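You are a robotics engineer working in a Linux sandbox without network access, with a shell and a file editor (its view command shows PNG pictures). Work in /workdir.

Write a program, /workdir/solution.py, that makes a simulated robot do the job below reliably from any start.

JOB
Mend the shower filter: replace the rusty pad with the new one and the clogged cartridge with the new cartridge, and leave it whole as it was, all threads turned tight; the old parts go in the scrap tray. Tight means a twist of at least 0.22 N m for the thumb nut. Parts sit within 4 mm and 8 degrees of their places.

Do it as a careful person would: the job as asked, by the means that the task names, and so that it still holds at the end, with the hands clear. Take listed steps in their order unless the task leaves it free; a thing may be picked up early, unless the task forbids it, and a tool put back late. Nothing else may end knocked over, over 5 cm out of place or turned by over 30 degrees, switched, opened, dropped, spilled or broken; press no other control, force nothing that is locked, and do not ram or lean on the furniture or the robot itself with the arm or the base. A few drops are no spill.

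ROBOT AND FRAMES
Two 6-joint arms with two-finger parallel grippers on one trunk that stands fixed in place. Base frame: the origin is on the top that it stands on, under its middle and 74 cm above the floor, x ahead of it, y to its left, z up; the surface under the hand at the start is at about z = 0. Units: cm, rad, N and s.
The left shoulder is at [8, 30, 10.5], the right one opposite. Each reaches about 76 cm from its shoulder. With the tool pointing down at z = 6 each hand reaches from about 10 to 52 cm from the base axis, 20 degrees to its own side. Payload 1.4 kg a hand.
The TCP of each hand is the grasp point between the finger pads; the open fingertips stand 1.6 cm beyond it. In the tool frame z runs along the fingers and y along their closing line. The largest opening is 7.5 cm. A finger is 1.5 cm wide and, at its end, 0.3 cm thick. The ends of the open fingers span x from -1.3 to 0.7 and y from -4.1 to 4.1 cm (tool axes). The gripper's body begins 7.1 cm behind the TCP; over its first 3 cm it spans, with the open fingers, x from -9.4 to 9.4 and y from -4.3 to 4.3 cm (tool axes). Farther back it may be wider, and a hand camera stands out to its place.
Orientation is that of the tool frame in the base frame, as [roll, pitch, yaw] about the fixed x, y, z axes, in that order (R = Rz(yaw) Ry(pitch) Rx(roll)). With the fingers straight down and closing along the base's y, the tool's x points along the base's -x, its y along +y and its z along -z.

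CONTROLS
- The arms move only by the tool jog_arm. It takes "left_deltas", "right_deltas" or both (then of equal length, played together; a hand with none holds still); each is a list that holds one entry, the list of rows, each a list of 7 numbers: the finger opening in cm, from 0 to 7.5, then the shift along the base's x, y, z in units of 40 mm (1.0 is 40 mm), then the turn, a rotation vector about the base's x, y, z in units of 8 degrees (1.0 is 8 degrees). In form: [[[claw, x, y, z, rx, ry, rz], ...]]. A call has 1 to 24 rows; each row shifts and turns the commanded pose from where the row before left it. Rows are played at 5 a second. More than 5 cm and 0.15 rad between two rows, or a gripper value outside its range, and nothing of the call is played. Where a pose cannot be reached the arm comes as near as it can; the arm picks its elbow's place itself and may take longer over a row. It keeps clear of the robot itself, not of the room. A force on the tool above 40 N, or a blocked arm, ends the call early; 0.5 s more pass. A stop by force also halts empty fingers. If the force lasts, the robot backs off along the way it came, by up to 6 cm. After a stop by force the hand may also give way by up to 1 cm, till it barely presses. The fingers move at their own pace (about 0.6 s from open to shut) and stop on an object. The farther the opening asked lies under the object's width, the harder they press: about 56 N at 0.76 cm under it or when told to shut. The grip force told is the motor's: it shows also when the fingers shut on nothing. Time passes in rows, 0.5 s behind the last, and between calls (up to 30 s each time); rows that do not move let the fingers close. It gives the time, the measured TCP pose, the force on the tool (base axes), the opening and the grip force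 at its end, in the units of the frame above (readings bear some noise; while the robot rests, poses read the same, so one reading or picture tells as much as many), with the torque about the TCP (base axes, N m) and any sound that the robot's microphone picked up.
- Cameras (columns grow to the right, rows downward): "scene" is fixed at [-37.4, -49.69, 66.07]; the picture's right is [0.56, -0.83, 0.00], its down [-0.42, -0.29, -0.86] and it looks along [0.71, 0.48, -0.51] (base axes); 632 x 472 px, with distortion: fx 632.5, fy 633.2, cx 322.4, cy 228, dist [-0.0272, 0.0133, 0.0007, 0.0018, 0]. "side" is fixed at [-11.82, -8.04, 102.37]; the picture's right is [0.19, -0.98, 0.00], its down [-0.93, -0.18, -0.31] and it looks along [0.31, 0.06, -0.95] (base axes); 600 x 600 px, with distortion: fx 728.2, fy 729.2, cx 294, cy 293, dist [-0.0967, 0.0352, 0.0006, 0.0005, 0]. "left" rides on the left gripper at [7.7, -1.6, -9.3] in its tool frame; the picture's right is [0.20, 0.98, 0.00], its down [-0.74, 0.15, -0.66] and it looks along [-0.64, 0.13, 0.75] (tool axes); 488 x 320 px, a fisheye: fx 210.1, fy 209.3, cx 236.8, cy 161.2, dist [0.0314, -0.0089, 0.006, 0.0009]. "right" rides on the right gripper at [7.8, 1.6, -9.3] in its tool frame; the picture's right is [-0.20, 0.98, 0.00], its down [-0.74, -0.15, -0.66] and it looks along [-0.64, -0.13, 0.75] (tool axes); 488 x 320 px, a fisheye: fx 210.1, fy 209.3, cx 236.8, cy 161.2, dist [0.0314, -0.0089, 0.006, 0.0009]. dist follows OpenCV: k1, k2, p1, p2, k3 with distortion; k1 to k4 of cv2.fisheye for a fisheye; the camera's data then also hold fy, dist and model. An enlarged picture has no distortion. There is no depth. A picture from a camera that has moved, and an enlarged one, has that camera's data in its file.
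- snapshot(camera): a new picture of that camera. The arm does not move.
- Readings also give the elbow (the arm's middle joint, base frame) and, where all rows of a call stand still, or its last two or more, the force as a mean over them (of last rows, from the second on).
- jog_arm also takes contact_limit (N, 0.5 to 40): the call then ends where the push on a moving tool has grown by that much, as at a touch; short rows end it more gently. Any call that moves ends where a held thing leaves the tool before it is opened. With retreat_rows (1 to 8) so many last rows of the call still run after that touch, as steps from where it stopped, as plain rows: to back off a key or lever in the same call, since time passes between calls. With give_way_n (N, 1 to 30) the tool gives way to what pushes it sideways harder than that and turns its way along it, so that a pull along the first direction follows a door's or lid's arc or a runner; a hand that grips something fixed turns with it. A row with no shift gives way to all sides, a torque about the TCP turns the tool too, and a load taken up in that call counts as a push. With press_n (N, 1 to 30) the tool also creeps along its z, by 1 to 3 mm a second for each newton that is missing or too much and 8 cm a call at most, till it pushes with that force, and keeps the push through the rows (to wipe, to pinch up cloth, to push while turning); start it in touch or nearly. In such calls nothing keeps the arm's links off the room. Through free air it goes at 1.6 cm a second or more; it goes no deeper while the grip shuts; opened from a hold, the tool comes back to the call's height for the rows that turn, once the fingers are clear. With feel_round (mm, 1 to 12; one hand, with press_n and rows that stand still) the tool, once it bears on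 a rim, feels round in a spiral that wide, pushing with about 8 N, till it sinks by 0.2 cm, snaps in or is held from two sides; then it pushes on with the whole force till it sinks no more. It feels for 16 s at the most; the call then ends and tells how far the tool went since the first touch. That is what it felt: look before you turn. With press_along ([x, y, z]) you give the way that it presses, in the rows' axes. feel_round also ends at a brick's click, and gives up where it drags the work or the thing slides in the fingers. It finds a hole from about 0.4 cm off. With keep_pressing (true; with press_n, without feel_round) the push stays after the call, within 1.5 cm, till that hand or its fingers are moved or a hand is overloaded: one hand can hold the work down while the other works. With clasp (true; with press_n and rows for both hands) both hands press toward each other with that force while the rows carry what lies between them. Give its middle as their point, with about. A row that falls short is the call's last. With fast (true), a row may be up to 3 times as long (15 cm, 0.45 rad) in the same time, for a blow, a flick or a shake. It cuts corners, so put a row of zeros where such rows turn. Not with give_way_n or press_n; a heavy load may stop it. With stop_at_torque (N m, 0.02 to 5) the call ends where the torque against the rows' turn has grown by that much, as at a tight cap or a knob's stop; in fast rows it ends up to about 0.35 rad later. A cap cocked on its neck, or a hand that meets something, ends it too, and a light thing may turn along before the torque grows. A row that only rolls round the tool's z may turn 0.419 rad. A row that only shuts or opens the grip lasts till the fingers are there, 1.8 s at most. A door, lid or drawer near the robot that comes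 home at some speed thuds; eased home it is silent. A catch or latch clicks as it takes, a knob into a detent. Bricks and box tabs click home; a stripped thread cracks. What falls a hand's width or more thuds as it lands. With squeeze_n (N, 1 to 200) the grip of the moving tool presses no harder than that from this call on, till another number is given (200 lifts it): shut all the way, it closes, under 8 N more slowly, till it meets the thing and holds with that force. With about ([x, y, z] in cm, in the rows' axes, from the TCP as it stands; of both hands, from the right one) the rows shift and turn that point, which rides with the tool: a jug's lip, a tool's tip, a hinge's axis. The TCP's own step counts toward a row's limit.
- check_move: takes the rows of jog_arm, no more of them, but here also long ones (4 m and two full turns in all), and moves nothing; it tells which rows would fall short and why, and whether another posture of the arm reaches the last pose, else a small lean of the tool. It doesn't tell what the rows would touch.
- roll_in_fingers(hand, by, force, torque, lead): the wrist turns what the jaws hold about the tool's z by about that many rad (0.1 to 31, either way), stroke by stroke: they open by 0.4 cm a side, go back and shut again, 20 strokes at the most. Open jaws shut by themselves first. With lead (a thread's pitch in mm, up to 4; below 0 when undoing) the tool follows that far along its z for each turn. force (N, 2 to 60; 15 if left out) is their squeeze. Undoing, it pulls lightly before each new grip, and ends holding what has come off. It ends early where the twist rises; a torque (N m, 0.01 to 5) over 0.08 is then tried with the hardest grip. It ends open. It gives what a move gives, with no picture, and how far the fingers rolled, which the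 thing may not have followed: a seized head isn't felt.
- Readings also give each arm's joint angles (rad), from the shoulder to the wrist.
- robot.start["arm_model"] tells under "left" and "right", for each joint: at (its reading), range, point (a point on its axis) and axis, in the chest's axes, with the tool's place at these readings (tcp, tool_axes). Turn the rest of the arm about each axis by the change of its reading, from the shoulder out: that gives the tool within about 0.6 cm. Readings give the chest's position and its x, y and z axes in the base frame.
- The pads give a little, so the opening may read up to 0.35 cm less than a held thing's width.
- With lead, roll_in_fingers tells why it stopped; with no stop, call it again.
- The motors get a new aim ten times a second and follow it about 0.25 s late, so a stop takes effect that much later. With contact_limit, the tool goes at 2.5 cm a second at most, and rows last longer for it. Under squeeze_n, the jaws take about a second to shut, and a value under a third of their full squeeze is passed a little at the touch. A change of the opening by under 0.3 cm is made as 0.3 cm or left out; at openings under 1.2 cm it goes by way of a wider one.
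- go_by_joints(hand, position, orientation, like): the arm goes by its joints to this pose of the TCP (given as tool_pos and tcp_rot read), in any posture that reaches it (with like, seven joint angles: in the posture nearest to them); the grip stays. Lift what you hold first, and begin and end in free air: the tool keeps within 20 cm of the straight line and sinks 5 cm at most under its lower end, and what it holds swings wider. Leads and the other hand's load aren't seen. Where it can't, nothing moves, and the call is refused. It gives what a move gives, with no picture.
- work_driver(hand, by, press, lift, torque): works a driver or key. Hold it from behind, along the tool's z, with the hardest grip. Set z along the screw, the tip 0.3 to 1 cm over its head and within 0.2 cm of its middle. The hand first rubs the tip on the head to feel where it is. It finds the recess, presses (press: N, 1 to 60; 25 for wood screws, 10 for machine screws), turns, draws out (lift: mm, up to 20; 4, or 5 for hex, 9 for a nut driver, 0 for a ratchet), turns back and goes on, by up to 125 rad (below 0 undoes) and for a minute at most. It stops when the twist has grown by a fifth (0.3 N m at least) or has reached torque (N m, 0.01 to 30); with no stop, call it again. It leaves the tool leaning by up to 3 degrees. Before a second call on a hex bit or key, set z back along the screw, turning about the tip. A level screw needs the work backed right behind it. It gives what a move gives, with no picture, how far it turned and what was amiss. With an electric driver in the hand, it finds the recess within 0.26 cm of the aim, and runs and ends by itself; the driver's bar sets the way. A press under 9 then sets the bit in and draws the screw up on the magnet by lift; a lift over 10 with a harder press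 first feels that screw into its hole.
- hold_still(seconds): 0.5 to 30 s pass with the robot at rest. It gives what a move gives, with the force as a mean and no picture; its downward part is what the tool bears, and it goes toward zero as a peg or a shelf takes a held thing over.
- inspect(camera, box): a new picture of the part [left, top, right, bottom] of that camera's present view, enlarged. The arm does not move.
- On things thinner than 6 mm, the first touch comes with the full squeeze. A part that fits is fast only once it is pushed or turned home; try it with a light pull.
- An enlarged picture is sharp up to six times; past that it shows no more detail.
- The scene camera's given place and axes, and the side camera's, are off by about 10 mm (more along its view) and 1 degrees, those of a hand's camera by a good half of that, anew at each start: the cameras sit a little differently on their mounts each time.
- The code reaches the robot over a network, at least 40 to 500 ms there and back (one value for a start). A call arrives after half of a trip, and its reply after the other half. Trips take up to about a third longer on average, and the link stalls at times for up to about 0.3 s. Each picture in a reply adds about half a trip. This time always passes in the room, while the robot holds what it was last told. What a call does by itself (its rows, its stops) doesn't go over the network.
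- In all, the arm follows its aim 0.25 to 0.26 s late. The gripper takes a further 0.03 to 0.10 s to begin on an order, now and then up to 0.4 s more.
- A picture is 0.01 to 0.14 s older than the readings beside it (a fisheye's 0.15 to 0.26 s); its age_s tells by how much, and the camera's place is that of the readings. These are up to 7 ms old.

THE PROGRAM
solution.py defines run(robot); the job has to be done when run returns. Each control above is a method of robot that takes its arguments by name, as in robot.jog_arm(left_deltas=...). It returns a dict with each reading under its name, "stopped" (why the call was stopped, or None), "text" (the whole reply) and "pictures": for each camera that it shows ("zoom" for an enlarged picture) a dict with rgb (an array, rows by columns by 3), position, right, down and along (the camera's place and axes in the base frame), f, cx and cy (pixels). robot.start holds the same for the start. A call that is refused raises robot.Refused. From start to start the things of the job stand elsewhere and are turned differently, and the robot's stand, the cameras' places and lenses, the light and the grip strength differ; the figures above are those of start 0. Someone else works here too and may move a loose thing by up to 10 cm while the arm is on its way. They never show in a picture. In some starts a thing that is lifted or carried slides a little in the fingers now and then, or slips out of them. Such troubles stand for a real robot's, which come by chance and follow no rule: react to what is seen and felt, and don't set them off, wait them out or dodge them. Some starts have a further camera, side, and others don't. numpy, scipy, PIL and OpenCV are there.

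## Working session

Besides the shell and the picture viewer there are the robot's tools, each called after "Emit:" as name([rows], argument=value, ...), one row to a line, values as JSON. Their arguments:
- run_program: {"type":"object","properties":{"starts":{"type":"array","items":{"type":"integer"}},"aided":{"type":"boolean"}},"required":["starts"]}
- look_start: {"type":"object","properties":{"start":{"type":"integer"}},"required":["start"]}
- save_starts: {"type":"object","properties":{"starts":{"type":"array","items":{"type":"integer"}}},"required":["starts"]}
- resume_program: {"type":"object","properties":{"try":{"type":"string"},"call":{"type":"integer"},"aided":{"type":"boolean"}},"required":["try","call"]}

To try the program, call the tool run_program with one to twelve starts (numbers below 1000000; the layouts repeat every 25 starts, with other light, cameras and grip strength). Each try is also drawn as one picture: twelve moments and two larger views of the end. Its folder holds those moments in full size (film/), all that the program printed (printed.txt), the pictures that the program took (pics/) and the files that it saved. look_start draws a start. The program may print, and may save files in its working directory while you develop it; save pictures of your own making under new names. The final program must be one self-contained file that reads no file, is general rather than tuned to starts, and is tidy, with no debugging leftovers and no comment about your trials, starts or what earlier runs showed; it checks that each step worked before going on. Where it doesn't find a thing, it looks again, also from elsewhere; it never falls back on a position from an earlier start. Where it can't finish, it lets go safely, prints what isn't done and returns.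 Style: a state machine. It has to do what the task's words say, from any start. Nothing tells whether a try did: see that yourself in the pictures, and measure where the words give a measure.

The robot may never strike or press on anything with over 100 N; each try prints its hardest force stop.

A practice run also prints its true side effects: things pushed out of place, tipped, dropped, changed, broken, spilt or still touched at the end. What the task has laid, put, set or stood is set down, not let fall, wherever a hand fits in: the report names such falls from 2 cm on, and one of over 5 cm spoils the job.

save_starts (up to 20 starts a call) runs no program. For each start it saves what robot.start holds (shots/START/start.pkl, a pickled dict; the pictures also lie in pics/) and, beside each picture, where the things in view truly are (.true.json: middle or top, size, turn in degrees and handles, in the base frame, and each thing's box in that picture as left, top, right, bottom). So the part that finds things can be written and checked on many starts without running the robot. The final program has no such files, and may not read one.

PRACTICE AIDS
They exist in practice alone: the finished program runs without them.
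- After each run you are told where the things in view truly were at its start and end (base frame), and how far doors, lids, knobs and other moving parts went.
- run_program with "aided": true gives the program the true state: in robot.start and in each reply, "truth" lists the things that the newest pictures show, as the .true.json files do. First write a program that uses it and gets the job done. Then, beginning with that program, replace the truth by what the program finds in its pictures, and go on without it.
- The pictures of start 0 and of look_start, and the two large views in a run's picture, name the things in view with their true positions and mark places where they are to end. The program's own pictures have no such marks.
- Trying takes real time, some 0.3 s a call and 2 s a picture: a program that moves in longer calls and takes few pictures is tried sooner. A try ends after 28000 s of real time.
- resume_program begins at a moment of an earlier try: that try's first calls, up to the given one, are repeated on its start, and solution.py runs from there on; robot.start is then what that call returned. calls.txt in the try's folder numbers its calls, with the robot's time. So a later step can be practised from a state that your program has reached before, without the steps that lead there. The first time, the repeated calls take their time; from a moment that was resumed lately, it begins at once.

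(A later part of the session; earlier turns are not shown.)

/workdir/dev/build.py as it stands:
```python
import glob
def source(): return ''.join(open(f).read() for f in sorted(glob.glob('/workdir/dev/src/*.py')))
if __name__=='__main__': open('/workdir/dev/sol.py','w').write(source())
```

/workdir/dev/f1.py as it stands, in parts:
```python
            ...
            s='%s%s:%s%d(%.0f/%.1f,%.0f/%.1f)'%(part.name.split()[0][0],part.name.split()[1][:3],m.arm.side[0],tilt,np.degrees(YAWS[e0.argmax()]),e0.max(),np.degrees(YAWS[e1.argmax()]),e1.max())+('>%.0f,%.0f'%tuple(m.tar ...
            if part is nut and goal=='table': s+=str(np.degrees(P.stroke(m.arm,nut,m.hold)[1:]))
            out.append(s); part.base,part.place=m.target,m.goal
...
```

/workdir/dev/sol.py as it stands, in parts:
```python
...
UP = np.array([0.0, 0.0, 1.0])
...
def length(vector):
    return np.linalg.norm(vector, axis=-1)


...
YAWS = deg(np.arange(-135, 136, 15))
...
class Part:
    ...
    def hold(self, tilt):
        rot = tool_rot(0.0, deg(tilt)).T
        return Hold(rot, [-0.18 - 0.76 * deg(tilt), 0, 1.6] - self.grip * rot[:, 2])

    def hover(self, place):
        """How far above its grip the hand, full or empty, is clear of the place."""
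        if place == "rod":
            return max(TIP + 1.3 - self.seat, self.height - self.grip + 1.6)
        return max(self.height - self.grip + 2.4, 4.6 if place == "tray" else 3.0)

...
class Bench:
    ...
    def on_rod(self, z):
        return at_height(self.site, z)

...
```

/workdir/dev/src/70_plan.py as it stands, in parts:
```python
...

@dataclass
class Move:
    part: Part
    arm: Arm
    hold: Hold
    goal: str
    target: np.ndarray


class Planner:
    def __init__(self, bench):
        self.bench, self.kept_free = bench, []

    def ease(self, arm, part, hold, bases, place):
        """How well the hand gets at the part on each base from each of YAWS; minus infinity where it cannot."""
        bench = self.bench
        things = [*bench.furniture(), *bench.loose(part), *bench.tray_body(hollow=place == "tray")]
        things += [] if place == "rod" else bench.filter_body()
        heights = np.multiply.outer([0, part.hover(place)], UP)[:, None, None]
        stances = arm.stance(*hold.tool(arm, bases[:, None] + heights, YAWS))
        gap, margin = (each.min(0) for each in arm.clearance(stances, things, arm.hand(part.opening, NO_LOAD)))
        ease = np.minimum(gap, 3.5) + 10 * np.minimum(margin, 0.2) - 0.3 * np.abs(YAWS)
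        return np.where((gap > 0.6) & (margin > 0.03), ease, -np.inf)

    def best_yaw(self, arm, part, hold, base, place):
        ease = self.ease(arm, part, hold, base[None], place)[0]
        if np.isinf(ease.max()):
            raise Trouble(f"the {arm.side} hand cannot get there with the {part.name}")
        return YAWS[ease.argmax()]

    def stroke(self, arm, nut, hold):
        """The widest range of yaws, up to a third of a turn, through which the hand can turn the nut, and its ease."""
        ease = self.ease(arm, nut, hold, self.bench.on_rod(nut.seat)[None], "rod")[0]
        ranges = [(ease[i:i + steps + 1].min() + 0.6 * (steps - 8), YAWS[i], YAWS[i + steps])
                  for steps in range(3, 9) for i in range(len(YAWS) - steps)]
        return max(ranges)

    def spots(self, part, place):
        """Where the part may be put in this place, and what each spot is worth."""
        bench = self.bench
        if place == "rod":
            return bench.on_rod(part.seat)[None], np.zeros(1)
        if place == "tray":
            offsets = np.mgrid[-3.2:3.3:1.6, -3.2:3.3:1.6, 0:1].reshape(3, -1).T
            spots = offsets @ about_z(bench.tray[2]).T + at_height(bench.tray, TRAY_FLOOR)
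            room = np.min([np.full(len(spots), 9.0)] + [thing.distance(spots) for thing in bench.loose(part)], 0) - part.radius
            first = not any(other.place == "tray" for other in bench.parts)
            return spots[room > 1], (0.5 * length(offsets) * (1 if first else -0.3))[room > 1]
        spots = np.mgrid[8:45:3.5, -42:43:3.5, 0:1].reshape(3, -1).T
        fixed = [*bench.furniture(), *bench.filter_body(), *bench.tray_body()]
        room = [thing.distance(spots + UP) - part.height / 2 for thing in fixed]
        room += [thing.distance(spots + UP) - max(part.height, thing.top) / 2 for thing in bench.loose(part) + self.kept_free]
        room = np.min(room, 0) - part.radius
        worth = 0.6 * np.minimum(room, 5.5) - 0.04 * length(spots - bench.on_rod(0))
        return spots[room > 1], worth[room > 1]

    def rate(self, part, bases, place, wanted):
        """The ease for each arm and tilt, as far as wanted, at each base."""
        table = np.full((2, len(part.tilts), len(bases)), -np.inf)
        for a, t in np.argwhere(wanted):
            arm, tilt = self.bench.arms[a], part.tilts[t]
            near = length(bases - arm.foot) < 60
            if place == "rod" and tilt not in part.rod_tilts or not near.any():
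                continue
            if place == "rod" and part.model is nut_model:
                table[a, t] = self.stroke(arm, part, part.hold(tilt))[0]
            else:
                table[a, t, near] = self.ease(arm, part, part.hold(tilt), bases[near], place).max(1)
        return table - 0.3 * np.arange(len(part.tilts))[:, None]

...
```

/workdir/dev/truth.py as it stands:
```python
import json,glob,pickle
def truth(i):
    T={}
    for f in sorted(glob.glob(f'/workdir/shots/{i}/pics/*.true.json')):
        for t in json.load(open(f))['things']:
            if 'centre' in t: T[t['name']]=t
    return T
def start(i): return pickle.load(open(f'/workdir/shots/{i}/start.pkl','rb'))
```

```bash
cd /workdir/dev && python3 - <<'E'
import re
s=open('src/70_plan.py').read()
s=s.replace('''    def ease(self, arm, part, hold, bases, place):
        """How well the hand gets at the part on each base from each of YAWS; minus infinity where it cannot."""''','''    def ease(self, arm, part, hold, bases, place, rise=None):
        """How well the hand gets at the part on each base from each of YAWS; minus infinity where it cannot."""''')
s=s.replace("heights = np.multiply.outer([0, part.hover(place)], UP)[:, None, None]","heights = np.multiply.outer([0, rise or part.hover(place)], UP)[:, None, None]")
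s=s.replace('''        ease = self.ease(arm, nut, hold, self.bench.on_rod(nut.seat)[None], "rod")[0]
        ranges = [(ease[i:i + steps + 1].min() + 0.6 * (steps - 8), YAWS[i], YAWS[i + steps])
                  for steps in range(3, 9) for i in range(len(YAWS) - steps)]
        return max(ranges)
''','''        ease, entry = (self.ease(arm, nut, hold, self.bench.on_rod(nut.seat)[None], "rod", rise)[0] for rise in (1.3, None))
        ranges = [slice(i, i + steps + 1) for steps in range(3, 9) for i in range(len(YAWS) - steps)]
        worth = [min(ease[each].min(), entry[each].max()) + 0.6 * (len(YAWS[each]) - 9) for each in ranges]
        best = ranges[np.argmax(worth)]
        return Stroke(max(worth), YAWS[best][0], YAWS[best][-1], YAWS[best][entry[best].argmax()])
''')
s=s.replace('''        """The widest range of yaws, up to a third of a turn, through which the hand can turn the nut, and its ease."""''','''        """The best range of yaws, up to a third of a turn, through which the hand can turn the nut."""''')
s=s.replace('''class Planner:''','''@dataclass
class Stroke:
    ease: float
    low: float
    high: float
    entry: float            # the yaw at which the hand comes down on the nut and leaves it


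class Planner:''')
s=s.replace("self.stroke(arm, part, part.hold(tilt))[0]","self.stroke(arm, part, part.hold(tilt)).ease")
s=s.replace('''    def best_yaw(self, arm, part, hold, base, place):
        ease =''','''    def best_yaw(self, arm, part, hold, base, place):
        if place == "rod" and part.model is nut_model:
            return self.stroke(arm, part, hold).entry
        ease =''')
s=s.replace("- 0.04 * length(spots - bench.on_rod(0))","- 0.06 * length(spots - bench.on_rod(0))")
open('src/70_plan.py','w').write(s)
s=open('f1.py').read()
s=s.replace("s+=str(np.degrees(P.stroke(m.arm,nut,m.hold)[1:]))","k=P.stroke(m.arm,nut,m.hold); s+=str(np.degrees([k.low,k.high,k.entry]))")
open('f1.py','w').write(s)
E
python3 build.py && python3 f1.py "range(25)" 2>&1 | cut -c1-420; ls ../runs/012_start0/pics | head -5;  ls ../runs/012_start0/pics | wc -l
```

```text
0 [23.5 -5. ] 5s tnut:r-25(0/5.5,30/5.3)>43,-35[-60.  60.   0.] srin:l-25(0/5.5,30/5.0)>12,10 fbel:r-30(0/5.5,-30/5.3)>22,-42 sdis:l-25(0/5.5,0/5.5)>32,32 ccar:r-25(0/5.5,15/4.6) rpad:l20(120/3.4,0/5.5)>22,38 rpad:l-25(-60/5.2,-45/3.4) npad:r20(-135/3.8,120/3.6) ncar:r-25(0/5.5,0/5.5) sdis:l-25(0/5.5,0/5.5) fbel:r-30(-30/5.3,0/5.5) srin:l-25(30/5.0,0/5.5) tnut:r-25(0/5.5,0/5.5)
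1 [ 28.5 -15. ] 5s tnut:r-25(0/5.5,0/5.5)>15,-7[-60.  60.   0.] srin:r-25(0/5.5,-45/5.3)>15,-18 fbel:r-30(0/5.5,-30/5.3)>22,-42 sdis:r-25(0/5.5,-30/5.0)>36,0 ccar:r-25(0/5.4,45/4.4) rpad:r20(120/3.3,-90/5.0)>43,-42 rpad:r-25(45/5.3,30/3.4) npad:r20(-75/3.9,120/3.3) ncar:r-25(0/5.5,0/5.4) sdis:r-25(75/5.1,0/5.5) fbel:r-30(-30/5.3,0/5.5) srin:r-25(-45/5.3,0/5.5) tnut:r-25(0/5.5,0/5.5)
2 [28.5 10. ] 6s tnut:l-25(0/5.5,45/5.3)>15,10[-45.  45.   0.] srin:l-25(0/5.5,-15/5.4)>43,18 fbel:l-30(0/5.5,0/5.5)>29,-18 sdis:l-25(0/5.5,15/5.2)>43,28 ccar:l-25(0/5.5,-75/4.5) rpad:l20(120/3.6,75/4.7)>43,38 rpad:l-25(45/5.3,-90/3.3) npad:l20(105/2.1,120/3.6) ncar:l-25(-15/5.3,0/5.5) sdis:l-25(15/5.2,0/5.5) fbel:l-30(0/5.5,0/5.5) srin:l-25(-15/5.4,0/5.5) tnut:l-25(45/5.3,0/5.5)
3 [23.5 -5. ] 5s tnut:r-25(0/5.5,-30/5.3)>22,10[-60.  60.   0.] srin:l-25(0/5.5,30/5.3)>12,10 fbel:l-30(0/5.5,0/5.5)>43,18 sdis:r-25(0/5.5,15/5.4)>36,-28 ccar:l-25(0/5.2,60/4.6) rpad:l20(120/3.4,75/4.9)>43,35 rpad:l-25(45/5.3,75/3.3) npad:r20(60/2.9,120/3.6) ncar:r-25(-30/5.3,0/5.5) sdis:r-25(0/5.5,0/5.5) fbel:l-30(0/5.5,0/5.5) srin:l-25(30/5.3,0/5.5) tnut:r-25(-30/5.3,0/5.5)
4 [28.5 10. ] 6s tnut:l-25(0/5.5,0/5.4)>15,7[-45.  45.   0.] srin:l-25(0/5.5,45/5.3)>15,18 fbel:l-30(0/5.5,15/5.0)>18,-14 sdis:r-25(0/5.3,0/5.5)>40,-4 ccar:l-25(0/5.5,-15/4.8) rpad:l20(120/3.5,30/5.3)>18,42 rpad:l-25(-60/5.2,-15/3.6) npad:l-25(-15/2.6,-60/5.2)>18,42 npad:l20(30/5.3,120/3.5) ncar:r-35(0/5.5,0/5.5) sdis:r-25(0/5.5,0/5.3) fbel:l-30(15/5.0,0/5.5) srin:l-25(45/5.3,0/5.5) tnut:l-25(0/5.4,0/5.5)
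5 [ 28.5 -15. ] 5s tnut:r-25(0/5.5,0/5.5)>36,-32[-60.  60.   0.] srin:r-25(0/5.5,-30/5.2)>32,0 fbel:r-30(0/5.5,-45/5.3)>12,-14 sdis:r-25(0/5.5,0/5.5)>40,7 ccar:r-25(0/5.5,-15/4.8) rpad:r20(-120/3.3,-30/5.3)>15,-42 rpad:r-25(-60/5.2,-15/3.7) npad:r20(-45/5.3,-120/3.3) ncar:r-25(-45/5.2,0/5.5) sdis:r-25(0/5.5,0/5.5) fbel:r-30(-45/5.3,0/5.5) srin:r-25(-30/5.2,0/5.5) tnut:r-25(0/5.5,0/5.5)
6 [23.5 -5. ] 6s tnut:r-25(0/5.5,-45/5.3)>8,-14[-60.  60.   0.] srin:l-25(0/5.5,-15/5.4)>32,28 fbel:r-30(0/5.5,-45/5.3)>22,-24 sdis:l-25(0/5.5,0/5.5)>43,28 ccar:r-25(0/5.5,0/4.8) rpad:r20(120/3.6,-30/5.3)>22,-42 rpad:r-25(45/5.3,0/3.6) npad:r20(-105/2.2,120/3.6) ncar:r-25(15/5.4,0/5.5) sdis:l-25(0/5.5,0/5.5) fbel:r-30(-45/5.3,0/5.5) srin:l-25(-15/5.4,0/5.5) tnut:r-25(-45/5.3,0/5.5)
7 [ 28.5 -15. ] 4s tnut:r-25(0/5.5,-45/5.3)>22,-32[-60.  60.   0.] srin:r-25(0/5.5,15/5.1)>36,-28 fbel:r-30(0/5.5,-45/5.3)>12,-14 sdis:r-25(0/5.5,60/5.2)>18,-42 ccar:r-25(0/5.5,45/4.6) rpad:r20(-120/3.3,-75/5.0)>40,-38 rpad:r-25(0/5.5,45/3.5) npad:r20(-45/5.2,-120/3.3) ncar:l-35(-30/5.2,0/5.5) sdis:r-25(60/5.2,0/5.5) fbel:r-30(-45/5.3,0/5.5) srin:r-25(15/5.1,0/5.5) tnut:r-25(-45/5.3,0/5.5)
8 [28.5 10. ] 6s tnut:l-25(0/5.5,45/5.3)>15,14[-45.  45.   0.] srin:l-25(0/5.5,15/5.2)>40,24 fbel:l-30(0/5.5,0/5.5)>22,-14 sdis:r-25(0/5.3,0/4.9)>18,24 ccar:l-25(0/5.5,45/4.5) rpad:l20(120/3.6,105/3.5)>40,4 rpad:l-25(60/3.9,45/3.3) npad:l20(120/3.2,120/3.6) ncar:r-35(-15/5.4,0/5.5) sdis:r-25(0/4.9,0/5.3) fbel:l-30(0/5.5,0/5.5) srin:l-25(15/5.2,0/5.5) tnut:l-25(45/5.3,0/5.5)
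9 [23.5  5. ] 5s tnut:r-25(0/5.5,-30/5.3)>22,21[-45.  45.   0.] srin:l-25(0/5.5,45/5.2)>12,14 fbel:r-30(0/5.5,-15/5.4)>26,-42 sdis:r-25(0/5.5,-30/5.3)>12,-10 ccar:l-25(0/5.5,-15/4.6) rpad:l20(120/3.6,30/3.4)>15,42 rpad:l-25(-60/5.0,-15/3.7) npad:r20(-60/5.2,-120/3.4) ncar:l-25(0/5.5,0/5.5) sdis:r-25(-30/5.3,0/5.5) fbel:r-30(-15/5.4,0/5.5) srin:l-25(45/5.2,0/5.5) tnut:r-25(-30/5.3,0/5.5)
10 [18.5  0. ] 4s tnut:r-25(0/5.5,-45/5.3)>22,18[-15.  45.   0.] srin:r-25(0/5.5,-45/5.3)>8,-14 fbel:l-30(0/5.5,0/5.5)>43,24 sdis:l-25(0/5.5,75/4.3)>12,14 ccar:l-25(0/5.5,60/4.6) rpad:l20(120/3.6,-75/4.3)>40,42 rpad:l-25(-60/5.2,75/3.4) npad:r20(-105/4.9,-120/3.6) ncar:l-25(0/5.5,0/5.5) sdis:l-25(75/4.3,0/5.5) fbel:l-30(0/5.5,0/5.5) srin:r-25(-45/5.3,0/5.5) tnut:r-25(-45/5.3,0/5.5)
11 [ 28.5 -10. ] 6s tnut:r-35(0/5.5,0/5.5)>15,-4[-60.  60.   0.] srin:l-25(0/5.4,-15/5.4)>43,-7 fbel:r-30(0/5.5,-15/5.4)>29,-35 sdis:r-25(0/5.5,60/5.2)>36,7 ccar:r-25(0/5.5,15/4.7) rpad:r20(120/3.5,-30/5.3)>15,-42 rpad:r-25(60/5.2,15/3.7) npad:r20(-75/5.1,120/3.5) ncar:r-25(-45/5.3,0/5.5) sdis:r-25(60/5.2,0/5.5) fbel:r-30(-15/5.4,0/5.5) srin:l-25(-15/5.4,0/5.4) tnut:r-35(0/5.5,0/5.5)
12 [23.5 10. ] 6s tnut:r-35(0/5.5,15/5.4)>40,0[-45.  45.   0.] srin:r-25(0/5.5,30/5.2)>36,10 fbel:l-38(0/5.5,0/5.5)>40,-18 sdis:r-25(0/5.5,-45/5.3)>8,-14 ccar:l-25(0/5.4,-15/4.8) rpad:l20(120/3.3,0/3.5)>26,24 rpad:l-25(-60/3.9,-45/2.5) npad:l20(-15/2.8,120/3.3) ncar:l-25(0/5.5,0/5.4) sdis:r-25(-45/5.3,0/5.5) fbel:l-38(0/5.5,0/5.5) srin:r-25(30/5.2,0/5.5) tnut:r-35(0/5.5,0/5.5)
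13 [18.5 10. ] 4s tnut:l-25(0/5.5,30/5.3)>22,-10[-15.  45.   0.] srin:r-25(0/5.5,15/5.0)>15,-4 fbel:r-30(0/5.3,0/5.5)>32,-35 sdis:l-25(0/5.5,0/5.5)>22,-21 ccar:l-25(0/5.1,15/4.8) rpad:l20(135/3.3,30/5.0)>15,42 rpad:l-25(-75/5.1,15/3.7) npad:l20(120/1.3,135/3.3) ncar:l-25(30/4.8,0/5.1) sdis:l-25(0/5.5,0/5.5) fbel:r-30(0/5.5,0/5.3) srin:r-25(15/5.4,0/5.5) tnut:l-25(30/5.3,0/5.5)
14 [23.5 -5. ] 5s tnut:r-25(0/5.5,-45/5.3)>29,10[-60.  60.   0.] srin:l-25(0/5.5,0/5.4)>36,0 fbel:l-30(0/5.5,45/5.3)>12,14 sdis:r-25(0/5.5,-45/5.3)>8,-14 ccar:l-25(0/5.2,30/4.5) rpad:l20(120/3.4,30/5.3)>15,42 rpad:l-25(-60/5.0,15/3.5) npad:r20(-30/5.3,120/3.6) ncar:r-25(0/5.5,0/5.5) sdis:r-25(-45/5.3,0/5.5) fbel:l-30(45/5.3,0/5.5) srin:l-25(0/5.4,0/5.5) tnut:r-25(-45/5.3,0/5.5)
15 [ 28.5 -15. ] 5s tnut:r-25(0/5.5,0/5.5)>26,0[-60.  60.   0.] srin:r-25(0/5.5,-30/5.2)>36,0 fbel:r-30(0/5.5,-45/5.3)>12,-14 sdis:r-25(0/5.5,-45/5.3)>18,-38 ccar:r-25(0/5.5,0/4.7) rpad:r20(-120/3.3,75/3.4)>40,-28 rpad:r-25(45/5.3,0/3.7) npad:r20(0/5.3,-120/3.3) ncar:r-25(0/5.5,0/5.5) sdis:r-25(-45/5.3,0/5.5) fbel:r-30(-45/5.3,0/5.5) srin:r-25(-30/5.2,0/5.5) tnut:r-25(0/5.5,0/5.5)
16 [23.5  0. ] 6s tnut:r-25(0/5.5,30/5.3)>40,10[-60.  60.   0.] srin:r-25(0/5.5,45/5.2)>15,-14 fbel:r-30(0/5.5,-30/5.3)>26,-32 sdis:l-25(0/5.5,-45/5.2)>43,24 ccar:r-25(0/5.5,0/4.6) rpad:l20(120/3.6,45/5.3)>29,38 rpad:l-25(-30/5.3,75/3.2) npad:r20(105/5.0,120/3.6) ncar:r-25(0/5.5,0/5.5) sdis:l-25(-45/5.2,0/5.5) fbel:r-30(-30/5.3,0/5.5) srin:r-25(45/5.2,0/5.5) tnut:r-25(30/5.3,0/5.5)
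17 [18.5 10. ] 3s tnut:l-25(0/5.5,-60/5.2)>15,42[-15.  45.   0.] srin:l-25(0/5.5,60/3.9)>18,24 fbel:l-30(0/5.3,15/5.4)>22,-21 sdis:r-25(0/5.5,0/5.5)>43,-28 ccar:l-25(0/5.1,-30/4.8) rpad:l20(135/3.3,60/1.4)>43,35 rpad:l-25(0/4.0,-45/3.4) npad:l20(75/2.3,135/3.3) ncar:r-35(-15/5.2,0/5.5) sdis:r-25(0/5.5,0/5.5) fbel:l-30(15/5.4,0/5.3) srin:l-25(60/3.9,0/5.5) tnut:l-25(-60/5.2,0/5.5)
18 [23.5 -5. ] 5s tnut:r-25(0/5.5,-45/5.3)>8,-14[-60.  60.   0.] srin:l-25(0/5.5,30/5.0)>12,10 fbel:l-30(0/5.5,0/5.5)>43,32 sdis:r-25(0/5.5,0/5.4)>40,-38 ccar:l-25(0/5.2,-45/4.6) rpad:l20(120/3.4,30/5.3)>18,38 rpad:l-25(-60/5.2,-60/3.5) npad:r20(-45/5.3,120/3.6) ncar:r-25(-30/5.3,0/5.5) sdis:r-25(0/5.5,0/5.5) fbel:l-30(0/5.5,0/5.5) srin:l-25(30/5.0,0/5.5) tnut:r-25(-45/5.3,0/5.5)
19 [23.5 -5. ] 5s tnut:r-25(0/5.5,-45/5.3)>8,-14[-60.  60.   0.] srin:l-25(0/5.5,30/5.3)>12,10 fbel:r-30(0/5.5,0/5.5)>32,-28 sdis:l-25(0/5.5,-30/5.3)>29,35 ccar:r-25(0/5.5,30/4.3) rpad:r20(-120/3.6,-75/5.1)>40,-42 rpad:r-25(0/5.5,15/3.5) npad:r20(-135/4.3,-120/3.6) ncar:r-25(-45/5.3,0/5.5) sdis:l-25(-30/5.3,0/5.5) fbel:r-30(0/5.5,0/5.5) srin:l-25(30/5.3,0/5.5) tnut:r-25(-45/5.3,0/5.5)
20 [18.5 -5. ] 5s tnut:r-25(0/5.5,30/5.3)>26,-42[-30.  45.   0.] srin:r-35(0/5.5,-45/5.2)>8,-14 fbel:l-30(0/5.5,45/5.3)>12,14 sdis:l-25(0/5.5,0/5.5)>29,38 ccar:l-25(0/5.4,15/4.8) rpad:l20(120/3.5,15/5.4)>18,42 rpad:l-25(-60/5.2,15/3.6) npad:r-25(0/5.5,60/5.2)>15,-42 npad:r20(-30/5.3,-120/3.4) ncar:r-25(-45/5.3,0/5.5) sdis:l-25(0/5.5,0/5.5) fbel:l-30(45/5.3,0/5.5) srin:r-35(-45/5.2,0/5.5) tnut:r-25(-15/5.4,0/5.5)
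21 [23.5  0. ] 5s tnut:r-25(0/5.5,-15/5.4)>18,14[-60.  60.   0.] srin:r-25(0/5.5,-30/5.3)>12,-10 fbel:r-30(0/5.5,0/5.5)>32,-38 sdis:l-25(0/5.5,45/5.3)>22,32 ccar:l-25(0/5.5,-15/4.7) rpad:l20(120/3.6,45/5.3)>26,42 rpad:l-25(15/5.4,-15/3.7) npad:r20(-30/5.3,120/3.6) ncar:r-25(45/4.6,0/5.5) sdis:l-25(45/5.3,0/5.5) fbel:r-30(0/5.5,0/5.5) srin:r-25(-30/5.3,0/5.5) tnut:r-25(-15/5.4,0/5.5)
22 [ 28.5 -15. ] 4s tnut:r-25(0/5.5,0/5.5)>26,0[-60.  60.   0.] srin:r-25(0/5.5,-30/5.3)>26,-32 fbel:r-30(0/5.5,-45/5.3)>12,-14 sdis:r-25(0/5.5,0/5.5)>40,10 ccar:r-25(0/5.4,30/4.4) rpad:r20(-120/3.3,-30/5.3)>15,-42 rpad:r-25(-60/5.2,15/3.5) npad:r20(-90/4.2,-120/3.3) ncar:r-25(0/5.5,0/5.4) sdis:r-25(0/5.5,0/5.5) fbel:r-30(-45/5.3,0/5.5) srin:r-25(-30/5.3,0/5.5) tnut:r-25(0/5.5,0/5.5)
23 [23.5 10. ] 7s tnut:l-25(0/5.5,15/5.4)>29,24[-30.  45.   0.] srin:r-25(0/5.5,-15/5.4)>36,4 fbel:r-38(0/5.5,-30/5.3)>15,-10 sdis:l-25(0/5.5,75/4.8)>12,14 ccar:l-25(0/5.4,15/4.8) rpad:l20(120/3.3,-60/3.3)>36,14 rpad:l-25(-15/4.8,30/3.1) npad:r-25(15/5.4,0/4.5)>18,24 npad:l20(30/2.7,120/3.3) ncar:l-25(0/5.5,0/5.4) sdis:l-25(75/4.8,0/5.5) fbel:r-38(-30/5.3,0/5.5) srin:r-25(-15/5.4,0/5.5) tnut:l-25(15/5.4,0/5.5)
24 [23.5  0. ] 6s tnut:r-25(0/5.5,45/5.1)>15,-14[-60.  60.   0.] srin:r-25(0/5.5,45/5.0)>36,14 fbel:r-30(0/5.5,0/5.5)>43,-24 sdis:l-25(0/5.5,-45/5.3)>40,28 ccar:r-25(0/5.5,0/4.3) rpad:l20(120/3.6,45/5.3)>29,38 rpad:l-25(-30/5.3,90/3.1) npad:r20(120/4.9,-120/3.6) ncar:r-25(-30/5.3,0/5.5) sdis:l-25(-45/5.3,0/5.5) fbel:r-30(0/5.5,0/5.5) srin:r-25(45/5.0,0/5.5) tnut:r-25(45/5.1,0/5.5)
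112_zoom.json
112_zoom.png
120_zoom.json
120_zoom.png
130_zoom.json
34
```

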